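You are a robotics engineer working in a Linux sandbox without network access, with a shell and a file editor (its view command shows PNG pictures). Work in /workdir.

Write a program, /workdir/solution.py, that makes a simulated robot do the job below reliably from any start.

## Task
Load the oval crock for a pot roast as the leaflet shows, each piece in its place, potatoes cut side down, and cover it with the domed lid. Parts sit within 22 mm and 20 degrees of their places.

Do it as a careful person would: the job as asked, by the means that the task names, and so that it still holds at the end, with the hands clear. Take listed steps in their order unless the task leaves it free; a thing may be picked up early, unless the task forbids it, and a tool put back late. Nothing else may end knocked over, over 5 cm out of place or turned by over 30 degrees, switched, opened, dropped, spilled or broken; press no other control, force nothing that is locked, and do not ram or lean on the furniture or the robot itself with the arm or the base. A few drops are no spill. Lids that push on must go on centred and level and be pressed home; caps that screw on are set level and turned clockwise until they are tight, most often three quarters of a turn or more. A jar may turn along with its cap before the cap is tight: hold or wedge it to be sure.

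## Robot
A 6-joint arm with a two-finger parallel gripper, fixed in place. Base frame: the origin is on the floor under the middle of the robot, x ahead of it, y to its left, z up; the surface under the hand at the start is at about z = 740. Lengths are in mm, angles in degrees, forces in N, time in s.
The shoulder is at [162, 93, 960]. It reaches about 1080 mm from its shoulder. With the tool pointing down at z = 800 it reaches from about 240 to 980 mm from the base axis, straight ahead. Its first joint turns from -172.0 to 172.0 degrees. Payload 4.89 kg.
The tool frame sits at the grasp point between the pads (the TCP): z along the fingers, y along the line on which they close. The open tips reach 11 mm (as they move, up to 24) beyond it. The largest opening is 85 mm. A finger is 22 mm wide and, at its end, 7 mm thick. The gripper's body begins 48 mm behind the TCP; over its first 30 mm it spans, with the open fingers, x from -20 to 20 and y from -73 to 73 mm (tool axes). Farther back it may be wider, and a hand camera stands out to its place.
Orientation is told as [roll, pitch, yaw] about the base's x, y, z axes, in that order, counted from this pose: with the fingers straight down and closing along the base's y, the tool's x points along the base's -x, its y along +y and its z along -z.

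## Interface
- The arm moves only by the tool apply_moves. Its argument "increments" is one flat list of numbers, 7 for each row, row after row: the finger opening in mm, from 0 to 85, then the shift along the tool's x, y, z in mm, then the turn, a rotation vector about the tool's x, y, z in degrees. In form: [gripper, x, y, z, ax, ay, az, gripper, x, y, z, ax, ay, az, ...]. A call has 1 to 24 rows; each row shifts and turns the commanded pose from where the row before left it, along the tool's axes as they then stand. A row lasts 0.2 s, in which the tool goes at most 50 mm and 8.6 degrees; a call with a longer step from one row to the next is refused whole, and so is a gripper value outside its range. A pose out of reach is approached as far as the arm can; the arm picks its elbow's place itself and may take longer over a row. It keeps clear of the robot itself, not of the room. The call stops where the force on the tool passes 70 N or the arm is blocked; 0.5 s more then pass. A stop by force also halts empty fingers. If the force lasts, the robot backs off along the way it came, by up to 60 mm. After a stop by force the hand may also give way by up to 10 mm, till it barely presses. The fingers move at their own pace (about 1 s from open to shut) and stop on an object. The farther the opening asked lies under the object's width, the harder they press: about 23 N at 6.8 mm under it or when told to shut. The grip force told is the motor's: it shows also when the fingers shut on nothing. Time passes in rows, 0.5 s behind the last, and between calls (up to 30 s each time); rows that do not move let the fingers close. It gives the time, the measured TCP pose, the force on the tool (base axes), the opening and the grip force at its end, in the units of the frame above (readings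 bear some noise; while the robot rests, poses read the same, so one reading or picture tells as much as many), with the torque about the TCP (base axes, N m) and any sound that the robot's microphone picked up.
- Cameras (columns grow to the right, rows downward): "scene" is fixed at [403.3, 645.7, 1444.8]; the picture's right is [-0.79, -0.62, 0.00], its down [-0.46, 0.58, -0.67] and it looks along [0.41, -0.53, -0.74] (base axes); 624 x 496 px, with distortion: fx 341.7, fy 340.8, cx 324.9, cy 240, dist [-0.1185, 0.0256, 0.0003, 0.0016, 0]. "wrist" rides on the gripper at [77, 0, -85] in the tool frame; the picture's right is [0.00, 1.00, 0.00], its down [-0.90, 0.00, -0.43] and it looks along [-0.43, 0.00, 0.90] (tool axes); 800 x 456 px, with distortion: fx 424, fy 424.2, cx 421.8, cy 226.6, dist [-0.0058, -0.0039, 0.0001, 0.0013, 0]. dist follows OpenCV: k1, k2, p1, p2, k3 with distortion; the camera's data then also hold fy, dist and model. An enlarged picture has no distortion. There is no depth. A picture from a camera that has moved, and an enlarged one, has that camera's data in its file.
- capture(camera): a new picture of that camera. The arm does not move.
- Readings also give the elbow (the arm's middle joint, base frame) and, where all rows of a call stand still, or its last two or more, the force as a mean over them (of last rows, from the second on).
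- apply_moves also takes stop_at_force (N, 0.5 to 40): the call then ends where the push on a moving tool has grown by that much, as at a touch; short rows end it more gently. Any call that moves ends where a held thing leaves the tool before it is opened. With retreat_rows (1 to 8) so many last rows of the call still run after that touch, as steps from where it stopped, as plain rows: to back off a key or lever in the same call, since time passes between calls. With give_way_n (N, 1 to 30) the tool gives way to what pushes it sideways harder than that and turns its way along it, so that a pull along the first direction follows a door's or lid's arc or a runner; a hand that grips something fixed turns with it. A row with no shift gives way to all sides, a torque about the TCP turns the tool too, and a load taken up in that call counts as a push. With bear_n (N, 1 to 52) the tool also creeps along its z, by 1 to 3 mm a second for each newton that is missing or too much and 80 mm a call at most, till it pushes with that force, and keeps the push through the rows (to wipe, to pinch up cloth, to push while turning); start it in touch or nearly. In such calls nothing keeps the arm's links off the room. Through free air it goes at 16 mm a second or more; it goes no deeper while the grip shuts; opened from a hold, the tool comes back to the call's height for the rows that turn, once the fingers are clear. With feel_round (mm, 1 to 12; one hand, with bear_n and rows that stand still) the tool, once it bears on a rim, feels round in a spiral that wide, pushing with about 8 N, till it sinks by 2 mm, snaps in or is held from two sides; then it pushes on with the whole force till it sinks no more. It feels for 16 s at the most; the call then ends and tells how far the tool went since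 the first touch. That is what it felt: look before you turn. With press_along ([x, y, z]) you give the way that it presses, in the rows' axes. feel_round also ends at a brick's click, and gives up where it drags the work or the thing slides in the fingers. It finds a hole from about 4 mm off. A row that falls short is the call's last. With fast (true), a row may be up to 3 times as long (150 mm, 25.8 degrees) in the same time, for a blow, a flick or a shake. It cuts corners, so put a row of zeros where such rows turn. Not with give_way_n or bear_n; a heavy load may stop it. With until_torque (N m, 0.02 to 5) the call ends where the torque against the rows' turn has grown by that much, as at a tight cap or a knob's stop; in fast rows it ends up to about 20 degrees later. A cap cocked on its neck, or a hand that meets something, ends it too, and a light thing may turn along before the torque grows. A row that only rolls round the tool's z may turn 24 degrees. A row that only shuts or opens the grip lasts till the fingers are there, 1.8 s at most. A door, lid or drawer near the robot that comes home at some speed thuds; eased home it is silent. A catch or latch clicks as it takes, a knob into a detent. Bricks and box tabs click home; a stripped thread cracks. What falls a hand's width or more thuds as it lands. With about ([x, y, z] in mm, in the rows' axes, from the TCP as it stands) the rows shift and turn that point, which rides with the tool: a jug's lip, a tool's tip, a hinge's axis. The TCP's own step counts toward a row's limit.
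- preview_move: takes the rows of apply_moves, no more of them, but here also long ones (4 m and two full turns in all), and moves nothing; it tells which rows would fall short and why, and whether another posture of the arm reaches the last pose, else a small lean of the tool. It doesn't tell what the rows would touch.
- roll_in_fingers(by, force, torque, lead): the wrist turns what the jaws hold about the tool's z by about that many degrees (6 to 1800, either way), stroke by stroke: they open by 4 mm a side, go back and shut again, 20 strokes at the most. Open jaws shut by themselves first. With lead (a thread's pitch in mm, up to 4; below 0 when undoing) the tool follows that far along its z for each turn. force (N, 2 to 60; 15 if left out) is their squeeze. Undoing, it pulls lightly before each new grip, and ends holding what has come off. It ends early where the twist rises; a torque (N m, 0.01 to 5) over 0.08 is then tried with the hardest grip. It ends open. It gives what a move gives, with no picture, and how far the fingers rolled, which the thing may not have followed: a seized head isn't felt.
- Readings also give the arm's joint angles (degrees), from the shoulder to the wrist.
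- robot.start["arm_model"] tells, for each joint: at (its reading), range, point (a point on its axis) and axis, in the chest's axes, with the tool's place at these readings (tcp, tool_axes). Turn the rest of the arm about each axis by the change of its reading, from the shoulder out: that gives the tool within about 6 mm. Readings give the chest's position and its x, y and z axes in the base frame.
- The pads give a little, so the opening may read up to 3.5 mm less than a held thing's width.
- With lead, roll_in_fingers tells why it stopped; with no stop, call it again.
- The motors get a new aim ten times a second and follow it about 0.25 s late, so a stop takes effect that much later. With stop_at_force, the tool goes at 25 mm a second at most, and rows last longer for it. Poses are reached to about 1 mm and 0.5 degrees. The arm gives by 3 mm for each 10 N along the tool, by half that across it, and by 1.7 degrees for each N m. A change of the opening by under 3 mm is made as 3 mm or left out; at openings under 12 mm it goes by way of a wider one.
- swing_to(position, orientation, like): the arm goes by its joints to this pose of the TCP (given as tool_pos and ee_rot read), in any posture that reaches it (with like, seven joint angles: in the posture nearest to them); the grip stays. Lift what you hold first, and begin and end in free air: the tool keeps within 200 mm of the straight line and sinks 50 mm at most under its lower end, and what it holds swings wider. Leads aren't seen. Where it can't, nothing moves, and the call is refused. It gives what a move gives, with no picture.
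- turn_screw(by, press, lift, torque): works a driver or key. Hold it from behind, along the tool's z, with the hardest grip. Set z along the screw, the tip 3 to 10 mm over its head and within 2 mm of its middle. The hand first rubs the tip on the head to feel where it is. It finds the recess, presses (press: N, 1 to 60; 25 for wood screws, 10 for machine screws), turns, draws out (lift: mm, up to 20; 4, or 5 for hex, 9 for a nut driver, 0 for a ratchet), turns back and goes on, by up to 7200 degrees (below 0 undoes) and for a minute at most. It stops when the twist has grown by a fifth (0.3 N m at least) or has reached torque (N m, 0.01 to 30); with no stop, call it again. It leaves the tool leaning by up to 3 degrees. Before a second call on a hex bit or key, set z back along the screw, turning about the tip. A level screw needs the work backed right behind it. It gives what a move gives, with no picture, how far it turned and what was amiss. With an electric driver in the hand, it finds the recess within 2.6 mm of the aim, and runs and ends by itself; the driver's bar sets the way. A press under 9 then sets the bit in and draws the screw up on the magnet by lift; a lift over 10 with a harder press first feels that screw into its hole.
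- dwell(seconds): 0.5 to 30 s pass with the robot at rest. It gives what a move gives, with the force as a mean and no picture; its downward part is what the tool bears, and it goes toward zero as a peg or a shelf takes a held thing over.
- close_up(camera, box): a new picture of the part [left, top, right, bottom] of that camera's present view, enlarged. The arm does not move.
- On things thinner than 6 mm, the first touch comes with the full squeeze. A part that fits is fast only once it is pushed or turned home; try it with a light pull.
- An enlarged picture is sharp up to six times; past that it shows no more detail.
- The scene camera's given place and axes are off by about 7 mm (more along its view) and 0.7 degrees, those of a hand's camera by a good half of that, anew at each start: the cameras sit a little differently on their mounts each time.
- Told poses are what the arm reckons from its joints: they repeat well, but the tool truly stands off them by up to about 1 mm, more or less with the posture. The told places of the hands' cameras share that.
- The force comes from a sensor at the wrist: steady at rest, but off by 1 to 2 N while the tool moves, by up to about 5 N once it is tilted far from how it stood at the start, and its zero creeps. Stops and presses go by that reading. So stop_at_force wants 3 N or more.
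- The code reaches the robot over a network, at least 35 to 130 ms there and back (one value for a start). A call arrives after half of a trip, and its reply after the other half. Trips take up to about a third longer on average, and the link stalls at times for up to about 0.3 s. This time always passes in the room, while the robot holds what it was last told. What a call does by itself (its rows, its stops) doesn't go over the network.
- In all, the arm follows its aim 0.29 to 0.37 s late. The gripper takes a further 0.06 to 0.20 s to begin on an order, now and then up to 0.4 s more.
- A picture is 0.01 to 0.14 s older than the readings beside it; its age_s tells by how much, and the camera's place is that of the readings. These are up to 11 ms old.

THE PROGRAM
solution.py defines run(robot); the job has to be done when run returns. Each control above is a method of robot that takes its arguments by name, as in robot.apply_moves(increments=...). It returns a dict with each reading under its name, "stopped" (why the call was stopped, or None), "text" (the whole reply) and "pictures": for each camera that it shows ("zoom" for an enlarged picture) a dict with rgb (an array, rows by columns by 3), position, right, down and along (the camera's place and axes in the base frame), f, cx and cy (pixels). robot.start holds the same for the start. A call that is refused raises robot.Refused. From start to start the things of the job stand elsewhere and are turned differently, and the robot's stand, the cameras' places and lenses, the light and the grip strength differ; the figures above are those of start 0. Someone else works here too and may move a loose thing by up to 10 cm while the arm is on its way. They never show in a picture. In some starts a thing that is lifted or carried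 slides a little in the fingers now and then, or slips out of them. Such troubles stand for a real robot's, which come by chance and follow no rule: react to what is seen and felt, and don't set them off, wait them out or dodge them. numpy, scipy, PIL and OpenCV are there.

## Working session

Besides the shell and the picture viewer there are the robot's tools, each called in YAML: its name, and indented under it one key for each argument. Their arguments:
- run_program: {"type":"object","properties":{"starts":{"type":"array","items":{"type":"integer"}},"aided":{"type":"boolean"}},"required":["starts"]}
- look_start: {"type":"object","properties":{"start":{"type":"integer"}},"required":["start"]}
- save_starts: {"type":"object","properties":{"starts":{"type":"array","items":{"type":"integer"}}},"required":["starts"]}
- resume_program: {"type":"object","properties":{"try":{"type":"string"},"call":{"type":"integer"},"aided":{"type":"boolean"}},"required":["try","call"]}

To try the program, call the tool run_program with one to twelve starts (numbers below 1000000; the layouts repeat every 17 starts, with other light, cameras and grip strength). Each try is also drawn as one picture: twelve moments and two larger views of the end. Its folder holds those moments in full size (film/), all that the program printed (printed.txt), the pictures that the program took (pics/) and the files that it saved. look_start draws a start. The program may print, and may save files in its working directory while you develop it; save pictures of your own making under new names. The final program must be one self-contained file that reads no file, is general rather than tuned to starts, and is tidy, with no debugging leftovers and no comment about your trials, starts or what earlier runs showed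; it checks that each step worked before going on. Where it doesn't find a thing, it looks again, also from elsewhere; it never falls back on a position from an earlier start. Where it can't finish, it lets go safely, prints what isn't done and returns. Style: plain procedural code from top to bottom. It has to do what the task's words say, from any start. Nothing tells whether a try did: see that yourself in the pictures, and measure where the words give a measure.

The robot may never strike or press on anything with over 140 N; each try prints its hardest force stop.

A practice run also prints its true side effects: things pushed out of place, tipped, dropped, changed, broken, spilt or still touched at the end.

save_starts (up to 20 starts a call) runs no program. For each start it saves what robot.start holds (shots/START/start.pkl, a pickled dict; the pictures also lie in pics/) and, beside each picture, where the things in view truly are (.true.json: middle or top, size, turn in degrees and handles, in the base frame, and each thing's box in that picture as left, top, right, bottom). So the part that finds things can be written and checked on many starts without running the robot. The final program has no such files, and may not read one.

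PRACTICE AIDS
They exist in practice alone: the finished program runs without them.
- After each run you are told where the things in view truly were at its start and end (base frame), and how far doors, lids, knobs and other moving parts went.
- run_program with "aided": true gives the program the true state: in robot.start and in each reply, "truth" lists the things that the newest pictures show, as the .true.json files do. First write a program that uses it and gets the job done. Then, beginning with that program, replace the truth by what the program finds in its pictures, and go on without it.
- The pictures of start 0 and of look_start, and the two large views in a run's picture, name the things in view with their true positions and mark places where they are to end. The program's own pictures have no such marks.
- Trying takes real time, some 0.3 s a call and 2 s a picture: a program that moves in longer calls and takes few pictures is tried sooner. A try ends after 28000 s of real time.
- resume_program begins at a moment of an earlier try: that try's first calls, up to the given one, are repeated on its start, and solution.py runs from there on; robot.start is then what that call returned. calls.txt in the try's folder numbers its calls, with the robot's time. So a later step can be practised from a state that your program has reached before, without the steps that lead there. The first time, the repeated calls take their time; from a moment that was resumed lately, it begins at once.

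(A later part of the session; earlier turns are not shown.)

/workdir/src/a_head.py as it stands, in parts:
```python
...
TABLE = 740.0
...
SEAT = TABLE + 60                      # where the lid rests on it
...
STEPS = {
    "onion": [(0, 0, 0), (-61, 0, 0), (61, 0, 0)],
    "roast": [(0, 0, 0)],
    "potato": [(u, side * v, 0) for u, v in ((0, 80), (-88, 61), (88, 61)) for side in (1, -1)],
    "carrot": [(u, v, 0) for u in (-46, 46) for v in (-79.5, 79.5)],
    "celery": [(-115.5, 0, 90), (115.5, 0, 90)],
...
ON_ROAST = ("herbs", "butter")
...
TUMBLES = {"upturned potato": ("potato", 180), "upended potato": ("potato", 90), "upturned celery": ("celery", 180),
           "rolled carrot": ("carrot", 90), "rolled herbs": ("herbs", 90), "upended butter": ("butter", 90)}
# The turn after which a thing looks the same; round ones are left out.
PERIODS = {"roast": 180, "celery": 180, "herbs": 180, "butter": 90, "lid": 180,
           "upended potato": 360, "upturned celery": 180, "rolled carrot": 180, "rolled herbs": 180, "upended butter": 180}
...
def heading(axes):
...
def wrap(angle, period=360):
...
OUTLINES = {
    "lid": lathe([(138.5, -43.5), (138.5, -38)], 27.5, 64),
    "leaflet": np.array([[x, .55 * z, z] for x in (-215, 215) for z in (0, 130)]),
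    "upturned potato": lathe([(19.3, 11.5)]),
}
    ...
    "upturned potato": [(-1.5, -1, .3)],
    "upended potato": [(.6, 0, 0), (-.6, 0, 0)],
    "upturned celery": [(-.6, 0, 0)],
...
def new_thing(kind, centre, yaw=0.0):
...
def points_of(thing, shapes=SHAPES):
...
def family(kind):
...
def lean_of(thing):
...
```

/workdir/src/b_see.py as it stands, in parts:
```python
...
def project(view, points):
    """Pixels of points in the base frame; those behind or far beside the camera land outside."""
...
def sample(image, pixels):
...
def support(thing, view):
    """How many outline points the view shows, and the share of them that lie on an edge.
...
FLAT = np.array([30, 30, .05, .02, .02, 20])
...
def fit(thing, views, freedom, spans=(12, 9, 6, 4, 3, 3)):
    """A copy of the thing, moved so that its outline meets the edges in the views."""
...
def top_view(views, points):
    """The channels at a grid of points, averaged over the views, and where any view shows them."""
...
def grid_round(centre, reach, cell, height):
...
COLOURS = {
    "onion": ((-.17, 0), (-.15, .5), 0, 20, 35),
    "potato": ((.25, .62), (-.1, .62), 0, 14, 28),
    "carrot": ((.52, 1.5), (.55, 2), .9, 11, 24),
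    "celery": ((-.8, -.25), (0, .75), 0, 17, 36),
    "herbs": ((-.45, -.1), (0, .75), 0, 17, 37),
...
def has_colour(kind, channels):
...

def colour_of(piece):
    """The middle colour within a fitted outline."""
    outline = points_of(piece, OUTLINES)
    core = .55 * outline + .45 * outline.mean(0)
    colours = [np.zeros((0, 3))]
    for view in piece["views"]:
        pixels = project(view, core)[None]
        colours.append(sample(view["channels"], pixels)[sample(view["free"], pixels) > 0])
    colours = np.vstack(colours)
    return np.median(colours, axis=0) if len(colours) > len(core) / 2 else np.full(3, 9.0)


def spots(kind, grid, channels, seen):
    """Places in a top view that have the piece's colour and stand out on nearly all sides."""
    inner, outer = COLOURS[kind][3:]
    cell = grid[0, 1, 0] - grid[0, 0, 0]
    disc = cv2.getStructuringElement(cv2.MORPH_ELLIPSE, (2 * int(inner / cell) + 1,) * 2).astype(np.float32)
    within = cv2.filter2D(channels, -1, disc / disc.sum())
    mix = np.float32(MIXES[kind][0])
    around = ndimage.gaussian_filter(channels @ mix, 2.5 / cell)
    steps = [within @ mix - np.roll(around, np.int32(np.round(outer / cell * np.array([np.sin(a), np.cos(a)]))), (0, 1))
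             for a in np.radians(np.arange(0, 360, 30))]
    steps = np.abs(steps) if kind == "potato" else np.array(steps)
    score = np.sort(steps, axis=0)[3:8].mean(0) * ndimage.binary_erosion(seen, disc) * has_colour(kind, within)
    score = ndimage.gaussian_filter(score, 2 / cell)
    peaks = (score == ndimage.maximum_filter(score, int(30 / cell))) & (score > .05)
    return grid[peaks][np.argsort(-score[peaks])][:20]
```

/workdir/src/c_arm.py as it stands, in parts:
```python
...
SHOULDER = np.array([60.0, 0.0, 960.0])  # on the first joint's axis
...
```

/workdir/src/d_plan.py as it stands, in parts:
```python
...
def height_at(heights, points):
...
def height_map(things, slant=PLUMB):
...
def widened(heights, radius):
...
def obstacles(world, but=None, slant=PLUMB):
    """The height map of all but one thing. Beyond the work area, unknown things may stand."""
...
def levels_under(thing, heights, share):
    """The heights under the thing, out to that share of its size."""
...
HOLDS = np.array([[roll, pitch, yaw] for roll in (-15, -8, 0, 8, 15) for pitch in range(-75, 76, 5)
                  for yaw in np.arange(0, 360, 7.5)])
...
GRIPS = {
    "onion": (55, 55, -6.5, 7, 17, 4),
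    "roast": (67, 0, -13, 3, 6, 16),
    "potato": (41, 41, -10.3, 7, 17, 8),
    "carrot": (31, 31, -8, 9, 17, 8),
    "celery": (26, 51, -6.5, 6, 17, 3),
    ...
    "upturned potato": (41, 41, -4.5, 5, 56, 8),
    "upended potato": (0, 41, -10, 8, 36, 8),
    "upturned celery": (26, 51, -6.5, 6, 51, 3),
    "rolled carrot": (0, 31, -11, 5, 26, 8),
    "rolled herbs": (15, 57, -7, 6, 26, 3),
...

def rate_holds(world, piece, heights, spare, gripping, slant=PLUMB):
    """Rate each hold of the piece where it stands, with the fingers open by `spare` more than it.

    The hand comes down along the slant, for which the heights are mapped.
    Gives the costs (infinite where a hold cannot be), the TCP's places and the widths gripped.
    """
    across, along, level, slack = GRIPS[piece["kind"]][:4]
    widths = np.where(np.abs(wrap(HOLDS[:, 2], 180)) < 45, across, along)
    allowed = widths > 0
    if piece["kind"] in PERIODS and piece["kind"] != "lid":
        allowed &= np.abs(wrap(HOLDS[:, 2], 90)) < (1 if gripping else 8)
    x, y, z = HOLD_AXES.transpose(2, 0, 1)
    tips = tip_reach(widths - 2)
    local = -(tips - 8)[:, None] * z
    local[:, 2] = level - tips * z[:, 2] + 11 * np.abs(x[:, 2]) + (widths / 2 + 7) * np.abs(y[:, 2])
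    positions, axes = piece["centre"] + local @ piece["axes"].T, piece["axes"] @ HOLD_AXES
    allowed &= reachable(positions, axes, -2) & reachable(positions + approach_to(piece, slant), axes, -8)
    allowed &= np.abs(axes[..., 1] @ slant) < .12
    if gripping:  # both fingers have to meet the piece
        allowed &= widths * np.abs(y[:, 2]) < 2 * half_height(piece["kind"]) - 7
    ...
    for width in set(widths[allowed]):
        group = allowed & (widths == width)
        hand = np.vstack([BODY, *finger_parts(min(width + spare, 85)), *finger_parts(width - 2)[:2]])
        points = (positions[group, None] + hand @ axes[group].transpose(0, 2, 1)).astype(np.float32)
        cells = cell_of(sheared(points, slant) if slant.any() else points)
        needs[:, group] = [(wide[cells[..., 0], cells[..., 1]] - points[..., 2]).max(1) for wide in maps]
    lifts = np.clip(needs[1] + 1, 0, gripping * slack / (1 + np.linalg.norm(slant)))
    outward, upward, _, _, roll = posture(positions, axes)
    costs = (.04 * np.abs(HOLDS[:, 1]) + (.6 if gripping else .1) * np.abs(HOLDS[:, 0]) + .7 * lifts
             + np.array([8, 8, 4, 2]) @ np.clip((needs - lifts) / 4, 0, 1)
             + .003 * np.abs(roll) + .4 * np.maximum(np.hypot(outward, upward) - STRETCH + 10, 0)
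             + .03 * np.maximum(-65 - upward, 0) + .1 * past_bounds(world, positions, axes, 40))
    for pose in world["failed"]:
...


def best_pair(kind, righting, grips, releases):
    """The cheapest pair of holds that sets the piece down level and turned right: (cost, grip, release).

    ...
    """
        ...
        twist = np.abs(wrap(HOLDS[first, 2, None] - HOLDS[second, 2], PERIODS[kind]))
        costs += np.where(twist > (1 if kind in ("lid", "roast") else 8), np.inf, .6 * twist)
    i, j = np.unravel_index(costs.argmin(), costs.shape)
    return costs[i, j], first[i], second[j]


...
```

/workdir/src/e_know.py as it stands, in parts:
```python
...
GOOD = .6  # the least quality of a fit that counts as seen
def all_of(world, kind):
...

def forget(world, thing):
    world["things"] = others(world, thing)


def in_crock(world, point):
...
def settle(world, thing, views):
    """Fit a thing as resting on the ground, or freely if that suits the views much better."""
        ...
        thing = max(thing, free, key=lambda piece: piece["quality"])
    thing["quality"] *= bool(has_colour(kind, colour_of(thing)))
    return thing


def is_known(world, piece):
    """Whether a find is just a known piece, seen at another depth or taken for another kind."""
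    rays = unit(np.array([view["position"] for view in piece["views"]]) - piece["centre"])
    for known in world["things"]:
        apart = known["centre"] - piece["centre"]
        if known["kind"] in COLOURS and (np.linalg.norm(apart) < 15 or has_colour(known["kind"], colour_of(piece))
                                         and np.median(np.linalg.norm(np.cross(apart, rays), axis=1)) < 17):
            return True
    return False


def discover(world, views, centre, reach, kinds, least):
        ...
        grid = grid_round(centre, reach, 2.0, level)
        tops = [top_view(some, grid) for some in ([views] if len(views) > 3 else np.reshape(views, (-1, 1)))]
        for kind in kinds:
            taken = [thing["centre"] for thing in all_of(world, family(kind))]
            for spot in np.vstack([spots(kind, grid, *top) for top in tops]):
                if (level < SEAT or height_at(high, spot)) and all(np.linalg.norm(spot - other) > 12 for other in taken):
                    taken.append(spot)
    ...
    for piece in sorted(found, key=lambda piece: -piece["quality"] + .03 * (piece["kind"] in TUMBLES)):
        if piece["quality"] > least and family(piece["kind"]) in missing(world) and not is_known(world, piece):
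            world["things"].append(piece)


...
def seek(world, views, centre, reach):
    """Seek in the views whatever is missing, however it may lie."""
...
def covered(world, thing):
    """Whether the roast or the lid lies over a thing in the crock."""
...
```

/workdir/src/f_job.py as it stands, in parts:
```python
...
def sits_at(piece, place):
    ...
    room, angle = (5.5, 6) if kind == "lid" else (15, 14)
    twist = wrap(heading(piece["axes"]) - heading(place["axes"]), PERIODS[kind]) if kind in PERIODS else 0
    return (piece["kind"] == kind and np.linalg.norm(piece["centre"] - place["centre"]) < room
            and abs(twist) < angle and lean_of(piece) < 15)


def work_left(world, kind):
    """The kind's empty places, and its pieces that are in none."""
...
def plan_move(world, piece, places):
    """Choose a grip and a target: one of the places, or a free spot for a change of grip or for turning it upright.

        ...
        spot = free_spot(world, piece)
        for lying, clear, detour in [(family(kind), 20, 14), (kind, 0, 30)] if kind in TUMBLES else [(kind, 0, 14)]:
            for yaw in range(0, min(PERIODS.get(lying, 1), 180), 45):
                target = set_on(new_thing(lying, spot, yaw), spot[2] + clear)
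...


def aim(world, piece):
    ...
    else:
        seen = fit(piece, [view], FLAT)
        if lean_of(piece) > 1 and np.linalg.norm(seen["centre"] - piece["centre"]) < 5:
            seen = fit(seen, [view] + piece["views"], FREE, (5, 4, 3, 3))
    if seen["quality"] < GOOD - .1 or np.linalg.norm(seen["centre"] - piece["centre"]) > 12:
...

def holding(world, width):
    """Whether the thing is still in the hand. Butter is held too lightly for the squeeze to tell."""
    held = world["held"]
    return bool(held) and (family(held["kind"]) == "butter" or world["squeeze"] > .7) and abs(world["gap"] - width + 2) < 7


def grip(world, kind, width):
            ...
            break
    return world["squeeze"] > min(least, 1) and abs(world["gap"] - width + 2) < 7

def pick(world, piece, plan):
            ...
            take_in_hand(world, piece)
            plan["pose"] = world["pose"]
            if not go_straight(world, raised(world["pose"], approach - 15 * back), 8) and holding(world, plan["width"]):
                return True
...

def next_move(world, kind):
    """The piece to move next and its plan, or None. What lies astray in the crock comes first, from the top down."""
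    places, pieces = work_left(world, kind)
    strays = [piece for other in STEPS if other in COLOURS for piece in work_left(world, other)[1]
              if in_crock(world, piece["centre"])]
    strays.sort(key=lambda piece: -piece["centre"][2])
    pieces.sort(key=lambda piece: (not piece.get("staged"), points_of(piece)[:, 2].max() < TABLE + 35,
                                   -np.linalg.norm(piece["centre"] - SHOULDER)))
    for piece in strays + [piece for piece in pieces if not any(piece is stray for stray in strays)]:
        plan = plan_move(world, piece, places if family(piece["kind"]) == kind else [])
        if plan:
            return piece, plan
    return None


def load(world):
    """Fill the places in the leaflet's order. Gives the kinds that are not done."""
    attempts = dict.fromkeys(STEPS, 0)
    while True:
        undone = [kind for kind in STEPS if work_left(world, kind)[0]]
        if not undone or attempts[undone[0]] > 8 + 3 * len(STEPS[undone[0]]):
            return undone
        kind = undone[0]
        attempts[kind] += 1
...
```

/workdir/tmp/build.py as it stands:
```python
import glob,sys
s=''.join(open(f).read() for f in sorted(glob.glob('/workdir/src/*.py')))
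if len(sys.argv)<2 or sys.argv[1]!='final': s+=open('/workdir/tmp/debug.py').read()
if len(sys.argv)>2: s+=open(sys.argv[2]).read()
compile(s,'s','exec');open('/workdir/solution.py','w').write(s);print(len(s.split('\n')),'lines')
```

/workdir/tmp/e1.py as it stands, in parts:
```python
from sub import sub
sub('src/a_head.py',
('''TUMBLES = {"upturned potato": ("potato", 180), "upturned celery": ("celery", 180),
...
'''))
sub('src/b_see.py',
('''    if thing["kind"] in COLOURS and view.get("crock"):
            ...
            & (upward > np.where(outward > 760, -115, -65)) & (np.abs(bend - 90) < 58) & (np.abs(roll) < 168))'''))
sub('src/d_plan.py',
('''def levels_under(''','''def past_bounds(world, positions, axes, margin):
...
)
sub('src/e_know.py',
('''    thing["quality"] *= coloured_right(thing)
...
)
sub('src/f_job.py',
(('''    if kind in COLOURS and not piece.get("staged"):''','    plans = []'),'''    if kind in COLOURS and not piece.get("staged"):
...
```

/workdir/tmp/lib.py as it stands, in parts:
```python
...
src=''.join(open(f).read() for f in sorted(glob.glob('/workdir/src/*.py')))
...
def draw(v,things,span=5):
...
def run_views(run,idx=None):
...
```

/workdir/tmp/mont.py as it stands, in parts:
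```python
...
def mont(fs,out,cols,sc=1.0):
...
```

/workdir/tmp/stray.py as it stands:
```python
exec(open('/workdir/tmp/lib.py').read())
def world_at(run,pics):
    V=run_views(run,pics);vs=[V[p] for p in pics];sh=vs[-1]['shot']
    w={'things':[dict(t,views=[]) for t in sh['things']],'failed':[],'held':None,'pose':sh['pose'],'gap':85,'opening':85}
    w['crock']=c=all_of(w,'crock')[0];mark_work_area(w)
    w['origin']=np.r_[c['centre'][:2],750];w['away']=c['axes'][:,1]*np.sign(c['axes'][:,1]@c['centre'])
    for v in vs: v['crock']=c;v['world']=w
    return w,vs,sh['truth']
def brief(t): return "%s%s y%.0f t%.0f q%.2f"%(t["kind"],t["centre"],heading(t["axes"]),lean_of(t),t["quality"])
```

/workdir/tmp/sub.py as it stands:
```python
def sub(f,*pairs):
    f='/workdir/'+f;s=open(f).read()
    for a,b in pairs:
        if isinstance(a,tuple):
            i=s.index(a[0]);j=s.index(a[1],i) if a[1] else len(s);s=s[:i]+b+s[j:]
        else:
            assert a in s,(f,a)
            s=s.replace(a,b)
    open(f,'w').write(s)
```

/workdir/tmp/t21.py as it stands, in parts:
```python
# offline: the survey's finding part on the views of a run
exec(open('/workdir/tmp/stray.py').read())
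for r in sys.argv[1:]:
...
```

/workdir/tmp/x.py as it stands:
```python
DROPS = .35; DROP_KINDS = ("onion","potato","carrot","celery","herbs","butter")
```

View /workdir/tmp/a.png

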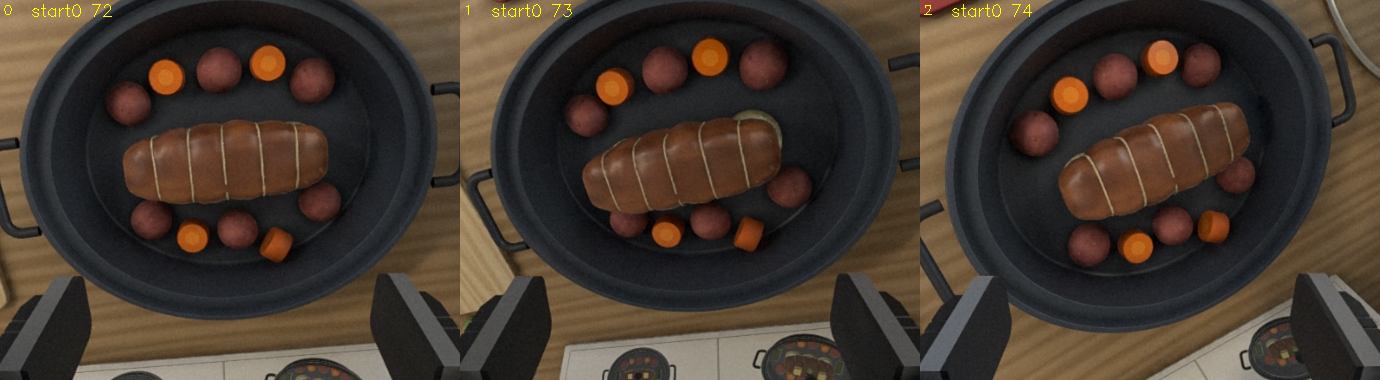

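```bash
cd /workdir; cat > tmp/t22.py <<'E'
exec(open('/workdir/tmp/stray.py').read())
w,vs,T=world_at('031_start0',[72,73,74]);seek(w,vs,w['crock']['centre'],240)
p=w['things'][-1]
GRIPS['rolled carrot']=(20,31,-11,9,26,8)
def show(tag,w):
    pl=plan_move(w,p,[]);print(tag,pl and (round(pl['cost'],1),HOLDS[pl['grip']],HOLDS[pl['release']],pl['target']['kind']))
show('all',w)
w2=dict(w,things=[t for t in w['things'] if t is p or t['kind'] not in COLOURS]);show('alone',w2)
for sk in (8,16,23,31):
    exec(src[src.index('def rate_holds'):src.index('def best_pair')].replace('(1 if gripping else 8)','(%d if gripping else 8)'%sk))
    c=rate_holds(w,p,obstacles(w,p),16,True)[0];c2=rate_holds(w,p,obstacles(w,p),8,True)[0];c3=rate_holds(w2,p,obstacles(w2,p),16,True)[0]
    print(sk,c.min(),HOLDS[c.argmin()],c2.min(),HOLDS[c2.argmin()],c3.min(),HOLDS[c3.argmin()])
E
python3 tmp/t22.py | sed 's/np.float64//g; s/np.int64//g'; python3 tmp/tail.py 031_start4 "PUT FAILED" | grep -B6 -A3 "PUT FAILED" | cut -c1-150 | head -40;  python3 tmp/tail.py 031_start8 "False" | cut -c1-150 | head -20; python3 tmp/tail.py 031_start1 "False|staging" | cut -c1-150 | head -40
```

```text
all None
alone None
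8 inf [-15. -75.   0.] 30.976731569704178 [15.  30.  82.5] inf [-15. -75.   0.]
16 21.713762955760973 [15. 30. 75.] 22.999261002635976 [15. 30. 75.] 21.713762955760973 [15. 30. 75.]
23 16.180651239843122 [-15.  -20.  247.5] 16.67036071249937 [-15.  -20.  247.5] 16.180651239843122 [-15.  -20.  247.5]
31 11.464794412909395 [ -8. -10. 240.] 11.125371961350154 [  0. -15. 240.] 11.000871743356461 [ -8.  -5. 240.]
70 FOUND onion[741 352 759] y-3 t9 q0.84 err[-0 -1 -2] ty141 tt17
70 inspected pic 21 onion[741 352 759] y-3 t9 q0.84 err[-0 -1 -2] ty141 tt17 
70 MOVE roast[488 331 779] y85 t0 q0.83 -> [741 358 791] cost 0 [0 0 0] [0 0 0] 
72 aim pic 22 (([-0, 0, 0]), 1) q0.79 err[-0 -0 0] ty-96 tt0
77 grip roast 64.5>66.0(4) 61.3>64.8(11) 58.1>64.3(16) [487 332 784 -0 0 85]
81 stop: touch [741 358 810] F [0 -0 -6]
82 PUT FAILED gap 64.1
85 stop: touch [488 332 797] F [-0 -0 -6]
92 FOUND roast[487 330 779] y86 t0 q0.83 err[-0 -0 0] ty-94 tt0
92 MOVE roast[487 330 779] y86 t0 q0.83 -> [741 358 791] cost 8 [0 0 0] [0 0 0] 
94 aim pic 26 (([0, 0, 0]), 1) q0.81 err[0 0 0] ty-94 tt0
99 grip roast 64.5>66.5(5) 61.3>65.3(12) 58.1>64.3(16) [487 330 783 -0 0 87]
103 stop: touch [741 357 813] F [0 0 -4]
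104 PUT FAILED gap 64.1
107 stop: touch [488 330 786] F [-0 0 -6]
149 MOVE potato[649 -259 751] y-3 t0 q0.99 -> [662 359 757] cost 0 [0 0 330] [0 0 285] 
157 DROP potato row 21 of 24 [661 330 852]
414 MOVE upturned potato[467 -189 751] y-15 t3 q1.00 -> [468 -190 751] cost 30 [0 0 292] [0 0 285] staging 
416 aim pic 96 (([-0, -0, 0]), 0) q0.75 err[-61 -8 -0] ty-154 tt167
421 grip upturned potato 38.5>39.1(0) 35.3>35.3(0) 32.1>31.9(0) [469 -187 769 -1 -2 -83]
423 pick False gap 57 F [0 0 -0]
429 LOST upturned potato[467 -189 751] y-18 t3 q0.75 err[-92 -13 -8] ty-99 tt96
429 FOUND upturned potato[244 -74 751] y-2 t6 q0.68 err[-265 -78 -5] ty-50 tt0
429 MOVE upturned potato[244 -74 751] y-2 t6 q0.68 -> [468 -190 771] cost 26 [0 70 277] [0 -55 7] staging 
431 aim pic 100 None q0.68 err[-265 -78 -5] ty-50 tt0
431 pick False gap 57 F [-4 0 1]
436 TRAVEL FAILED [149 -205 1007 0 -0 72] [82 62 965 0 55 140]
440 LOST upturned potato[244 -74 751] y-2 t6 q0.68 err[-265 -78 -5] ty-50 tt0
440 SEARCH potato
446 FOUND upturned potato[802 85 754] y19 t38 q0.64 err[131 78 -2] ty-173 tt0
446 inspected pic 106 upturned potato[802 85 754] y19 t38 q0.64 err[131 78 -2] ty-173 tt0 
453 FOUND upturned potato[633 5 762] y21 t35 q0.68 err[-37 -1 5] ty-173 tt0
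459 FOUND upturned potato[802 85 755] y18 t39 q0.65 err[131 78 -2] ty-173 tt0
459 inspected pic 112 upturned potato[802 85 755] y18 t39 q0.65 err[131 78 -2] ty-173 tt0 
466 FOUND upturned potato[632 4 762] y20 t37 q0.66 err[-38 -3 5] ty-173 tt0
472 FOUND upturned potato[802 85 754] y19 t39 q0.64 err[131 78 -2] ty-173 tt0
472 inspected pic 118 upturned potato[802 85 754] y19 t39 q0.64 err[131 78 -2] ty-173 tt0 
41 MOVE onion[962 -13 754] y-1 t15 q0.98 -> [835 451 754] cost 1 [0 -15 352] [0 -15 292] 
44 aim pic 16 (([0, -0, -2]), 0) q0.82 err[-29 55 4] ty113 tt0
49 grip onion 52.5>52.4(1) 49.3>50.2(1) 46.1>46.4(1) [963 -14 770 -2 0 -8]
52 pick False gap 70 F [0 0 -0]
59 FOUND onion[1000 -88 748] y-2 t0 q0.99 err[-0 0 -0] ty113 tt0
242 MOVE rolled carrot[839 265 761] y16 t0 q0.85 -> [694 208 770] cost 28 [0 -20 270] [0 65 285] staging 
244 aim pic 50 (([0, -1, 0]), 1) q0.50 err[0 -2 -0] ty15 tt90
246 stop: touch [837 270 788] F [-0 3 -0]
247 pick False gap 47 F [0 1 -0]
249 inspected pic 51 rolled carrot[839 264 761] y16 t0 q0.95 err[0 -1 -0] ty15 tt90 
249 MOVE rolled carrot[839 264 761] y16 t0 q0.95 -> [694 208 770] cost 36 [8 30 90] [0 -55 67] staging 
252 aim pic 52 (([-0, 1, 0]), -2) q0.97 err[-0 0 -0] ty15 tt90
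255 grip rolled carrot 28.5>31.2(10) [838 273 784 7 30 104]
267 FOUND carrot[690 207 750] y-5 t0 q0.84 err[0 -0 0] ty9 tt180
```

```bash
cd /workdir; python3 - <<'E'
exec(open('/workdir/tmp/stray.py').read())
V=run_views('031_start8',range(97,119));ims=[]
for i,v in V.items():
    q=project(v,np.array([560,-176,760.])).astype(int)
    if 50<q[0]<750 and 50<q[1]<400:
        im=cv2.resize(np.clip(v['rgb'][q[1]-50:q[1]+50,q[0]-50:q[0]+50,::-1]*1.4,0,255).astype(np.uint8),None,fx=2,fy=2);cv2.putText(im,'     %d'%i,(4,16),0,.5,(0,255,255),1);ims.append(im)
for p,i in (([802,85,754.],106),([633,5,762.],108),([244,-74,751.],97)):
    v=V[i];q=np.clip(project(v,np.array(p)).astype(int),50,(750,405));ims.append(cv2.resize(np.clip(v['rgb'][q[1]-50:q[1]+50,q[0]-50:q[0]+50,::-1]*1.4,0,255).astype(np.uint8),None,fx=2,fy=2))
mont(ims[:6]+ims[-3:],'/workdir/tmp/a.png',5,1)
E
```

```text
(no output)
```

View /workdir/tmp/a.png

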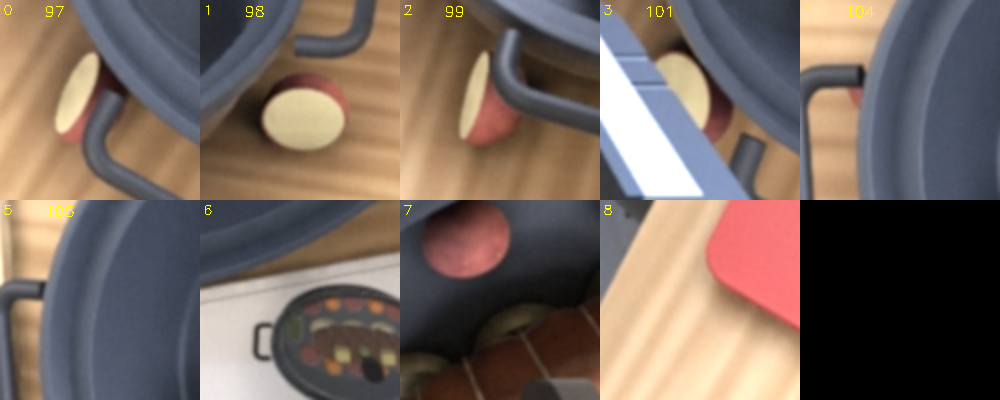

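```bash
cd /workdir/tmp; python3 - <<'E'
from sub import sub
sub('src/b_see.py',
(('def colour_of(','def spots('),'''def coloured_as(kind, piece):
    """Whether a fitted outline is filled with the kind's colour. A potato on its edge shows its cut side too."""
    outline = points_of(piece, OUTLINES)
    core = .55 * outline + .45 * outline.mean(0)
    colours = [np.zeros((0, 3))]
    for view in piece["views"]:
        pixels = project(view, core)[None]
        colours.append(sample(view["channels"], pixels)[sample(view["free"], pixels) > 0])
    colours = np.vstack(colours)
    return len(colours) > len(core) / 2 and has_colour(kind, colours).mean() > (.2 if kind == "upended potato" else .45)


'''))
sub('src/e_know.py',
('bool(has_colour(kind, colour_of(thing)))','bool(coloured_as(kind, thing))'),
('''        if known["kind"] in COLOURS and (np.linalg.norm(apart) < 15 or has_colour(known["kind"], colour_of(piece))
                                         and np.median(np.linalg.norm(np.cross(apart, rays), axis=1)) < 17):
''','''        in_line = np.median(np.linalg.norm(np.cross(apart, rays), axis=1)) < 17
        if known["kind"] in COLOURS and (np.linalg.norm(apart) < 15 or in_line and coloured_as(known["kind"], piece)):
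'''),
('''        if piece["quality"] > least and family''','''        sure = piece["quality"] > least + .15 * (piece["kind"] == "upturned potato")
        if sure and family'''))
sub('src/d_plan.py',
('''        allowed &= np.abs(wrap(HOLDS[:, 2], 90)) < (1 if gripping else 8)
''','''        skews = np.abs(wrap(HOLDS[:, 2], 90))
        yields = piece["kind"] in TUMBLES and family(piece["kind"]) != "butter" and spare > 10
        allowed &= skews < (8 if not gripping else 16 if yields else 1)
'''),
('''    allowed = widths > 0
''','''    allowed, skews = widths > 0, 0
'''),
('''np.abs(HOLDS[:, 0]) + .7 * lifts
''','''np.abs(HOLDS[:, 0]) + .7 * (lifts + gripping * skews)
'''),
('"rolled carrot": (0, 31, -11, 5, 26, 8)','"rolled carrot": (20, 31, -11, 8, 26, 8)'),
('''        costs += np.where(twist > (1 if kind in ("lid", "roast") else 8), np.inf, .6 * twist)
''','''        costs += np.where(twist > (1 if kind in ("lid", "roast") else 8), np.inf, .6 * twist)
'''))
sub('src/f_job.py',
('''    twist = wrap(heading(piece["axes"]) - heading(place["axes"]), PERIODS[kind]) if kind in PERIODS else 0
''','''    twist = wrap(heading(piece["axes"]) - heading(place["axes"]), PERIODS[kind]) if kind in PERIODS else 0
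'''),
('and lean_of(piece) < 15)','and lean_of(piece) < (15 if kind in ON_ROAST else 7))'),
('''        for lying, clear, detour in [(family(kind), 20, 14), (kind, 0, 30)] if kind in TUMBLES else [(kind, 0, 14)]:
''','''        ways = [(family(kind), 30, 14), (kind, 0, 40)] if kind in TUMBLES else [(kind, 0, 14)]
        for lying, clear, detour in ways:
'''),
('''        seen = fit(piece, [view], FLAT)
        if lean_of(piece) > 1 and np.linalg.norm(seen["centre"] - piece["centre"]) < 5:
''','''        seen = fit(piece, [view], FLAT)
        if lean_of(piece) > 1 and seen["quality"] > GOOD - .1 and np.linalg.norm(seen["centre"] - piece["centre"]) < 5:
'''),
('''def holding(world, width):
    """Whether the thing is still in the hand. Butter is held too lightly for the squeeze to tell."""
    held = world["held"]
    return bool(held) and (family(held["kind"]) == "butter" or world["squeeze"] > .7) and abs(world["gap"] - width + 2) < 7
''','''def holding(world, width):
    """Whether the thing is still in the hand. Butter is held too lightly for the squeeze to tell."""
    held = world["held"]
    return bool(held) and (family(held["kind"]) == "butter" or world["squeeze"] > .7) and abs(world["gap"] - width) < 9
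'''),
('min(least, 1) and abs(world["gap"] - width + 2) < 7','min(least, 1) and abs(world["gap"] - width) < 9'),
('''            plan["pose"] = world["pose"]
''','''            plan.update(pose=world["pose"], width=max(plan["width"], world["gap"] - 2))
'''))
E
cd ..; grep -n "colour_of" src/*.py; python3 tmp/t19.py 027/16:59,60,61 027/0:65,66,67 031/0:72,73,74 031/8:104,105,106 031/8:107,108,109 031/26:23,24,25 027/1:112,113,114| sed 's/np.float64//g; s/array//g'; python3 - <<'E'
exec(open('/workdir/tmp/stray.py').read())
w,vs,T=world_at('031_start8',[97,98,99]);w['things']=[t for t in w['things'] if t['kind']!='upturned potato'];n=len(w['things'])
seek(w,vs,np.array([468,-190,755.]),260)
for t in w['things'][n:]:
    print(brief(t));pl=plan_move(w,t,[]);print(pl and (round(pl['cost'],1),HOLDS[pl['grip']],HOLDS[pl['release']],pl['target']['kind'],pl['approach']))
E
```

```text
027/16:59,60,61 ['potato']
   upturned potato[ 927.9 -238.8  760. ] y-14 t48 q1.00 (([-0.1, -1.8, -1. ]), 133) 8s
     ((63.5), ([-15. , -10. , 127.5]), ([-15. , -10. , 337.5]), 'upturned potato', True, ([ 932.2, -223.1,  785.5,   19.4,   24.2,  119.8])) 1s
027/0:65,66,67 ['potato']
   upended potato[848.6 344.8 766.7] y-10 t0 q0.87 (([-0.4, -0.2, -0.3]), 89) 14s
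     ((44.6), ([  8., -10.,  90.]), ([  0. ,  70. , 292.5]), 'potato', True, ([850.2, 342. , 792.3,   8. , -10. ,  80.2])) 1s
031/0:72,73,74 ['carrot']
   rolled carrot[875.2 343.8 761.6] y137 t0 q0.98 (([ 0.2, -0.2, -0.4]), 90) 1s
     ((52.2), ([15., 30., 75.]), ([ 15. , -55. ,  37.5]), 'carrot', True, ([ 866.7,  343.3,  788. ,   15. ,   30. , -148.2])) 1s
031/8:104,105,106 ['potato']
031/8:107,108,109 ['potato']
031/26:23,24,25 ['potato']
   upturned potato[737.1 264.  757.5] y-1 t17 q0.87 (([-0.9,  0. , -0.5]), 162) 5s
     ((41.4), ([  0., -15., 300.]), ([  0., -15.,   0.]), 'upturned potato', True, ([737.5, 261.8, 777.8,   1.7,   1.7, -62.2])) 1s
027/1:112,113,114 ['herbs']
   rolled herbs[808.5 278.8 757. ] y84 t0 q0.63 None 2s
     ((69.6), ([ -8. , -10. , 352.5]), ([ -8. , -10. , 352.5]), 'rolled herbs', True, ([805.6, 276.7, 783.5,  -8. , -10. ,  76.1])) 1s
```

```bash
cd /workdir; python3 - <<'E'
exec(open('/workdir/tmp/stray.py').read())
w,vs,T=world_at('031_start8',[97,98,99]);w['things']=[t for t in w['things'] if t['kind']!='upturned potato']
for lv in (760,):
    g=grid_round([468,-190],260,2.,lv)
    for v in vs: print([ (k,spots(k,g,*top_view([v],g))[:,:2].tolist()[:4]) for k in ('upended potato',)])
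ims=[]
for y in (-100,-90,80,90,170,-10):
    f=settle(w,new_thing('upended potato',[560,-176,760],y),vs);print(y,brief(f),[round(support(f,v)[1],2) for v in vs],[support(f,v)[0] for v in vs])
f=fit(new_thing('upended potato',[560,-176,760.7],180),vs,FLAT)
def crop(v,ts,c):
    q=project(v,c).astype(int);return cv2.resize(draw(v,ts)[q[1]-50:q[1]+50,q[0]-50:q[0]+50],None,fx=3,fy=3)
print(brief(f));ims+=[crop(v,[f],f['centre']) for v in vs]
w,vs,T=world_at('027_start1',[112,113,114]);print([(x['name'],x['centre'],x['tilt']) for x in T if x['name'][:4] in('cele','herb')],[brief(t) for t in all_of(w,'celery')])
ims+=[crop(v,[],np.array([828,278,757.])) for v in vs]
mont(ims,'/workdir/tmp/a.png',3,1)
E
```

```text
[('upended potato', [[384.0, -74.0], [508.0, -8.0], [648.0, -82.0], [670.0, 4.0]])]
[('upended potato', [[510.0, 2.0], [376.0, 58.0], [654.0, -84.0], [288.0, -146.0]])]
[('upended potato', [[664.0, -16.0], [510.0, -12.0], [642.0, -92.0], [560.0, -186.0]])]
-100 upended potato[ 557.4 -172.3  752.4] y-121 t2 q0.35 [0.16, 0.56, 0.46] [16, 40, 24]
-90 upended potato[ 557.6 -172.4  751.9] y-119 t2 q0.35 [0.15, 0.56, 0.45] [15, 40, 24]
80 upended potato[ 560.2 -178.2  760.7] y86 t0 q0.54 [0.19, 0.58, 0.77] [16, 40, 16]
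90 upended potato[ 560.8 -177.6  760.7] y87 t0 q0.57 [0.23, 0.63, 0.79] [17, 40, 17]
170 upended potato[ 549.5 -176.5  760.7] y162 t0 q0.00 [0.07, 0.42, 0.3] [24, 40, 29]
-10 upended potato[ 570.1 -178.4  760.7] y-13 t0 q0.00 [0.43, 0.23, 0.04] [16, 29, 20]
upended potato[ 548.8 -177.6  760.7] y177 t0 q0.24
[] ['celery[833.  506.5 754. ] y179 t0 q0.85', 'celery[829.6 279.6 754. ] y-4 t0 q0.72']
```

View /workdir/tmp/a.png

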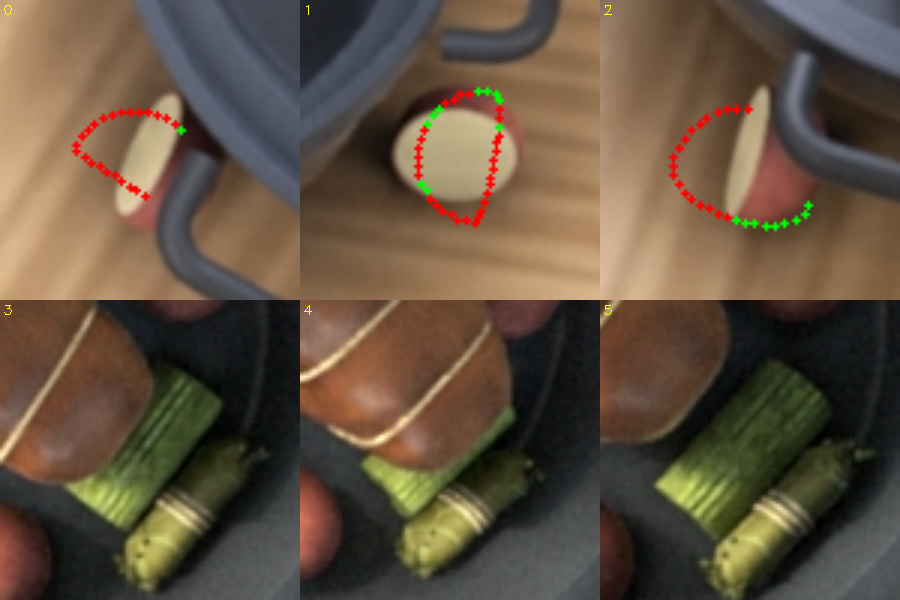

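```bash
cd /workdir/tmp; python3 - <<'E'
from sub import sub
sub('src/a_head.py',('"upended potato": [(.6, 0, 0), (-.6, 0, 0)],','"upended potato": [(.6, 0, 0), (-.6, 0, 0), (-1.5, -1, .3)],'))
sub('src/e_know.py',
('''    """Whether a find is just a known piece, seen at another depth or taken for another kind."""
''','''    """Whether a find is just a known piece, seen at another depth or taken for another kind."""
    pieces = [thing for thing in world["things"] if thing["kind"] in COLOURS]
    if (levels_under(piece, height_map(pieces), .8) > piece["centre"][2] + 2).mean() > .3:
        return True
'''),
('''    for known in world["things"]:
        apart''','''    for known in pieces:
        apart'''),
('''if known["kind"] in COLOURS and (np.linalg.norm(apart) < 15 or in_line and coloured_as(known["kind"], piece)):''',
'''if np.linalg.norm(apart) < 15 or in_line and coloured_as(known["kind"], piece):'''))
E
cd ..; python3 tmp/t19.py 027/1:112,113,114 027/1:84,85,86| sed 's/np.float64//g; s/array//g'; python3 - <<'E'
exec(open('/workdir/tmp/stray.py').read())
w,vs,T=world_at('031_start8',[97,98,99]);w['things']=[t for t in w['things'] if t['kind']!='upturned potato'];n=len(w['things'])
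seek(w,vs,np.array([468,-190,755.]),260)
for t in w['things'][n:]:
    print(brief(t));pl=plan_move(w,t,[]);print(pl and (round(pl['cost'],1),HOLDS[pl['grip']],HOLDS[pl['release']],pl['target']['kind'],pl['approach']))
w,vs,T=world_at('027_start1',[112,113,114]);g=grid_round([828,270],60,2.,760)
for v in vs: print([ (k,spots(k,g,*top_view([v],g))[:,:2].tolist()[:4]) for k in ('herbs','rolled herbs')])
for k in ('herbs','rolled herbs'): print(brief(settle(w,new_thing(k,[828,256,757],0),vs)))
E
```

```text
027/1:112,113,114 ['herbs']
027/1:84,85,86 ['herbs']
   herbs[810.7 273.6 769.7] y43 t48 q0.66 None 3s
     ((19.9), ([-15.,  60.,   0.]), ([-8., 55.,  0.]), 'herbs', False, ([817.1, 269.8, 790.9,  16.6,  17.7,  75.7])) 0s
upended potato[ 559.2 -177.9  760.7] y79 t0 q0.68
None
[('herbs', [[818.0, 276.0], [844.0, 278.0]]), ('rolled herbs', [[808.0, 276.0], [852.0, 278.0], [836.0, 264.0]])]
[('herbs', [[808.0, 270.0], [834.0, 262.0]]), ('rolled herbs', [[806.0, 280.0], [834.0, 264.0]])]
[('herbs', [[808.0, 282.0], [842.0, 270.0]]), ('rolled herbs', [[808.0, 270.0], [836.0, 264.0], [836.0, 288.0]])]
herbs[818.  260.5 757. ] y-7 t12 q0.73
rolled herbs[817.3 258.6 757. ] y-9 t0 q0.70
```

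```bash
cd /workdir/tmp; python3 - <<'E'
from sub import sub
sub('src/d_plan.py',('"upended potato": (0, 41,','"upended potato": (23, 41,'))
sub('src/e_know.py',
('''np.reshape(views, (-1, 1)))]
''','''np.reshape(views, (-1, 1)))]
        if level < SEAT:  # a piece that lies against a known one shows better with that one greyed out
            known = height_at(widened(height_map(small_pieces(world)), 4), grid) > TABLE
            tops += [(channels * np.float32(1 - known[..., None] * (1, 0, 0)), seen) for channels, seen in tops]
'''),
('''    pieces = [thing for thing in world["things"] if thing["kind"] in COLOURS]
    if (levels_under(piece, height_map(pieces), .8)''','''    if (levels_under(piece, height_map(small_pieces(world)), .8)'''),
('for known in pieces:','for known in small_pieces(world):'),
('''def forget(world''','''def small_pieces(world):
    return [thing for thing in world["things"] if thing["kind"] in COLOURS]


def forget(world'''))
E
cd ..; python3 tmp/t19.py 027/1:112,113,114 027/1:84,85,86| sed 's/np.float64//g; s/array//g'; python3 - <<'E'
exec(open('/workdir/tmp/stray.py').read())
w,vs,T=world_at('031_start8',[97,98,99]);w['things']=[t for t in w['things'] if t['kind']!='upturned potato'];n=len(w['things'])
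seek(w,vs,np.array([468,-190,755.]),260)
for t in w['things'][n:]:
    print(brief(t));pl=plan_move(w,t,[]);print(pl and (round(pl['cost'],1),HOLDS[pl['grip']],HOLDS[pl['release']],pl['target']['kind'],pl['approach']))
E
python3 tmp/t21.py 028_start18 019_start6; python3 tmp/build.py dev tmp/x.py
```

```text
027/1:112,113,114 ['herbs']
   herbs[818.  260.5 757. ] y-7 t12 q0.73 None 3s
     None 0s
027/1:84,85,86 ['herbs']
   herbs[818.1 260.9 756.2] y-8 t3 q0.74 None 3s
     None 0s
upended potato[ 559.2 -177.9  760.7] y79 t0 q0.68
None
028_start18 [] 24 cro 3.0/0/0/0.79 roa 1.2/0/0/0.82 lid 1.7/1/0/0.95 pot 2.1/1/4/0.98 oni 0.8/1/1/0.94 car 2.4/0/2/0.77 37s
019_start6 [] 24 cro 0.2/0/0/0.89 roa 0.5/0/0/0.87 lid 1.1/1/0/0.99 car 1.2/0/0/0.93 pot 1.5/1/2/0.96 oni 2.0/1/9/0.97 29s
1519 lines
```

```bash
cd /workdir/tmp; python3 - <<'E'
from sub import sub
sub('src/f_job.py',
(('def next_move(','def load('),'''def next_move(world, kind):
    """The piece to move next and its plan, or None.

    What lies astray in the crock comes first, from the top down; if it is hemmed in, its neighbours do.
    """
    places, pieces = work_left(world, kind)
    strays = [piece for other in STEPS if other in COLOURS for piece in work_left(world, other)[1]
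              if in_crock(world, piece["centre"]) and not covered(world, piece)]
    pieces.sort(key=lambda piece: (not piece.get("staged"), points_of(piece)[:, 2].max() < TABLE + 35,
                                   -np.linalg.norm(piece["centre"] - SHOULDER)))
    choices = []
    for stray in sorted(strays, key=lambda piece: -piece["centre"][2]):
        choices.append((stray, places if family(stray["kind"]) == kind else []))
        choices += [(piece, []) for piece in small_pieces(world) if not covered(world, piece)
                    and 0 < np.linalg.norm(piece["centre"] - stray["centre"]) < 50]
    for piece, targets in choices + [(piece, places) for piece in pieces]:
        plan = plan_move(world, piece, targets)
        if plan:
            return piece, plan
    return None


'''))
E
cd ..; cat > tmp/t23.py <<'E'
exec(open('/workdir/tmp/stray.py').read())
w,vs,T=world_at('027_start1',[112,113,114]);seek(w,vs,w['crock']['centre'],240)
for k in range(2):
    p,pl=next_move(w,'herbs');print(brief(p),round(pl['cost'],1),HOLDS[pl['grip']],pl['staging']);forget(w,p)
E
python3 tmp/t23.py; python3 tmp/build.py dev tmp/x.py
```

```text
celery[829.6 279.6 754. ] y-4 t0 q0.72 26.7 [ 8. 15. 90.] True
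1526 linesTraceback (most recent call last):
  File "/workdir/tmp/t23.py", line 4, in <module>
    p,pl=next_move(w,'herbs');print(brief(p),round(pl['cost'],1),HOLDS[pl['grip']],pl['staging']);forget(w,p)
    ^^^^
TypeError: cannot unpack non-iterable NoneType object
```

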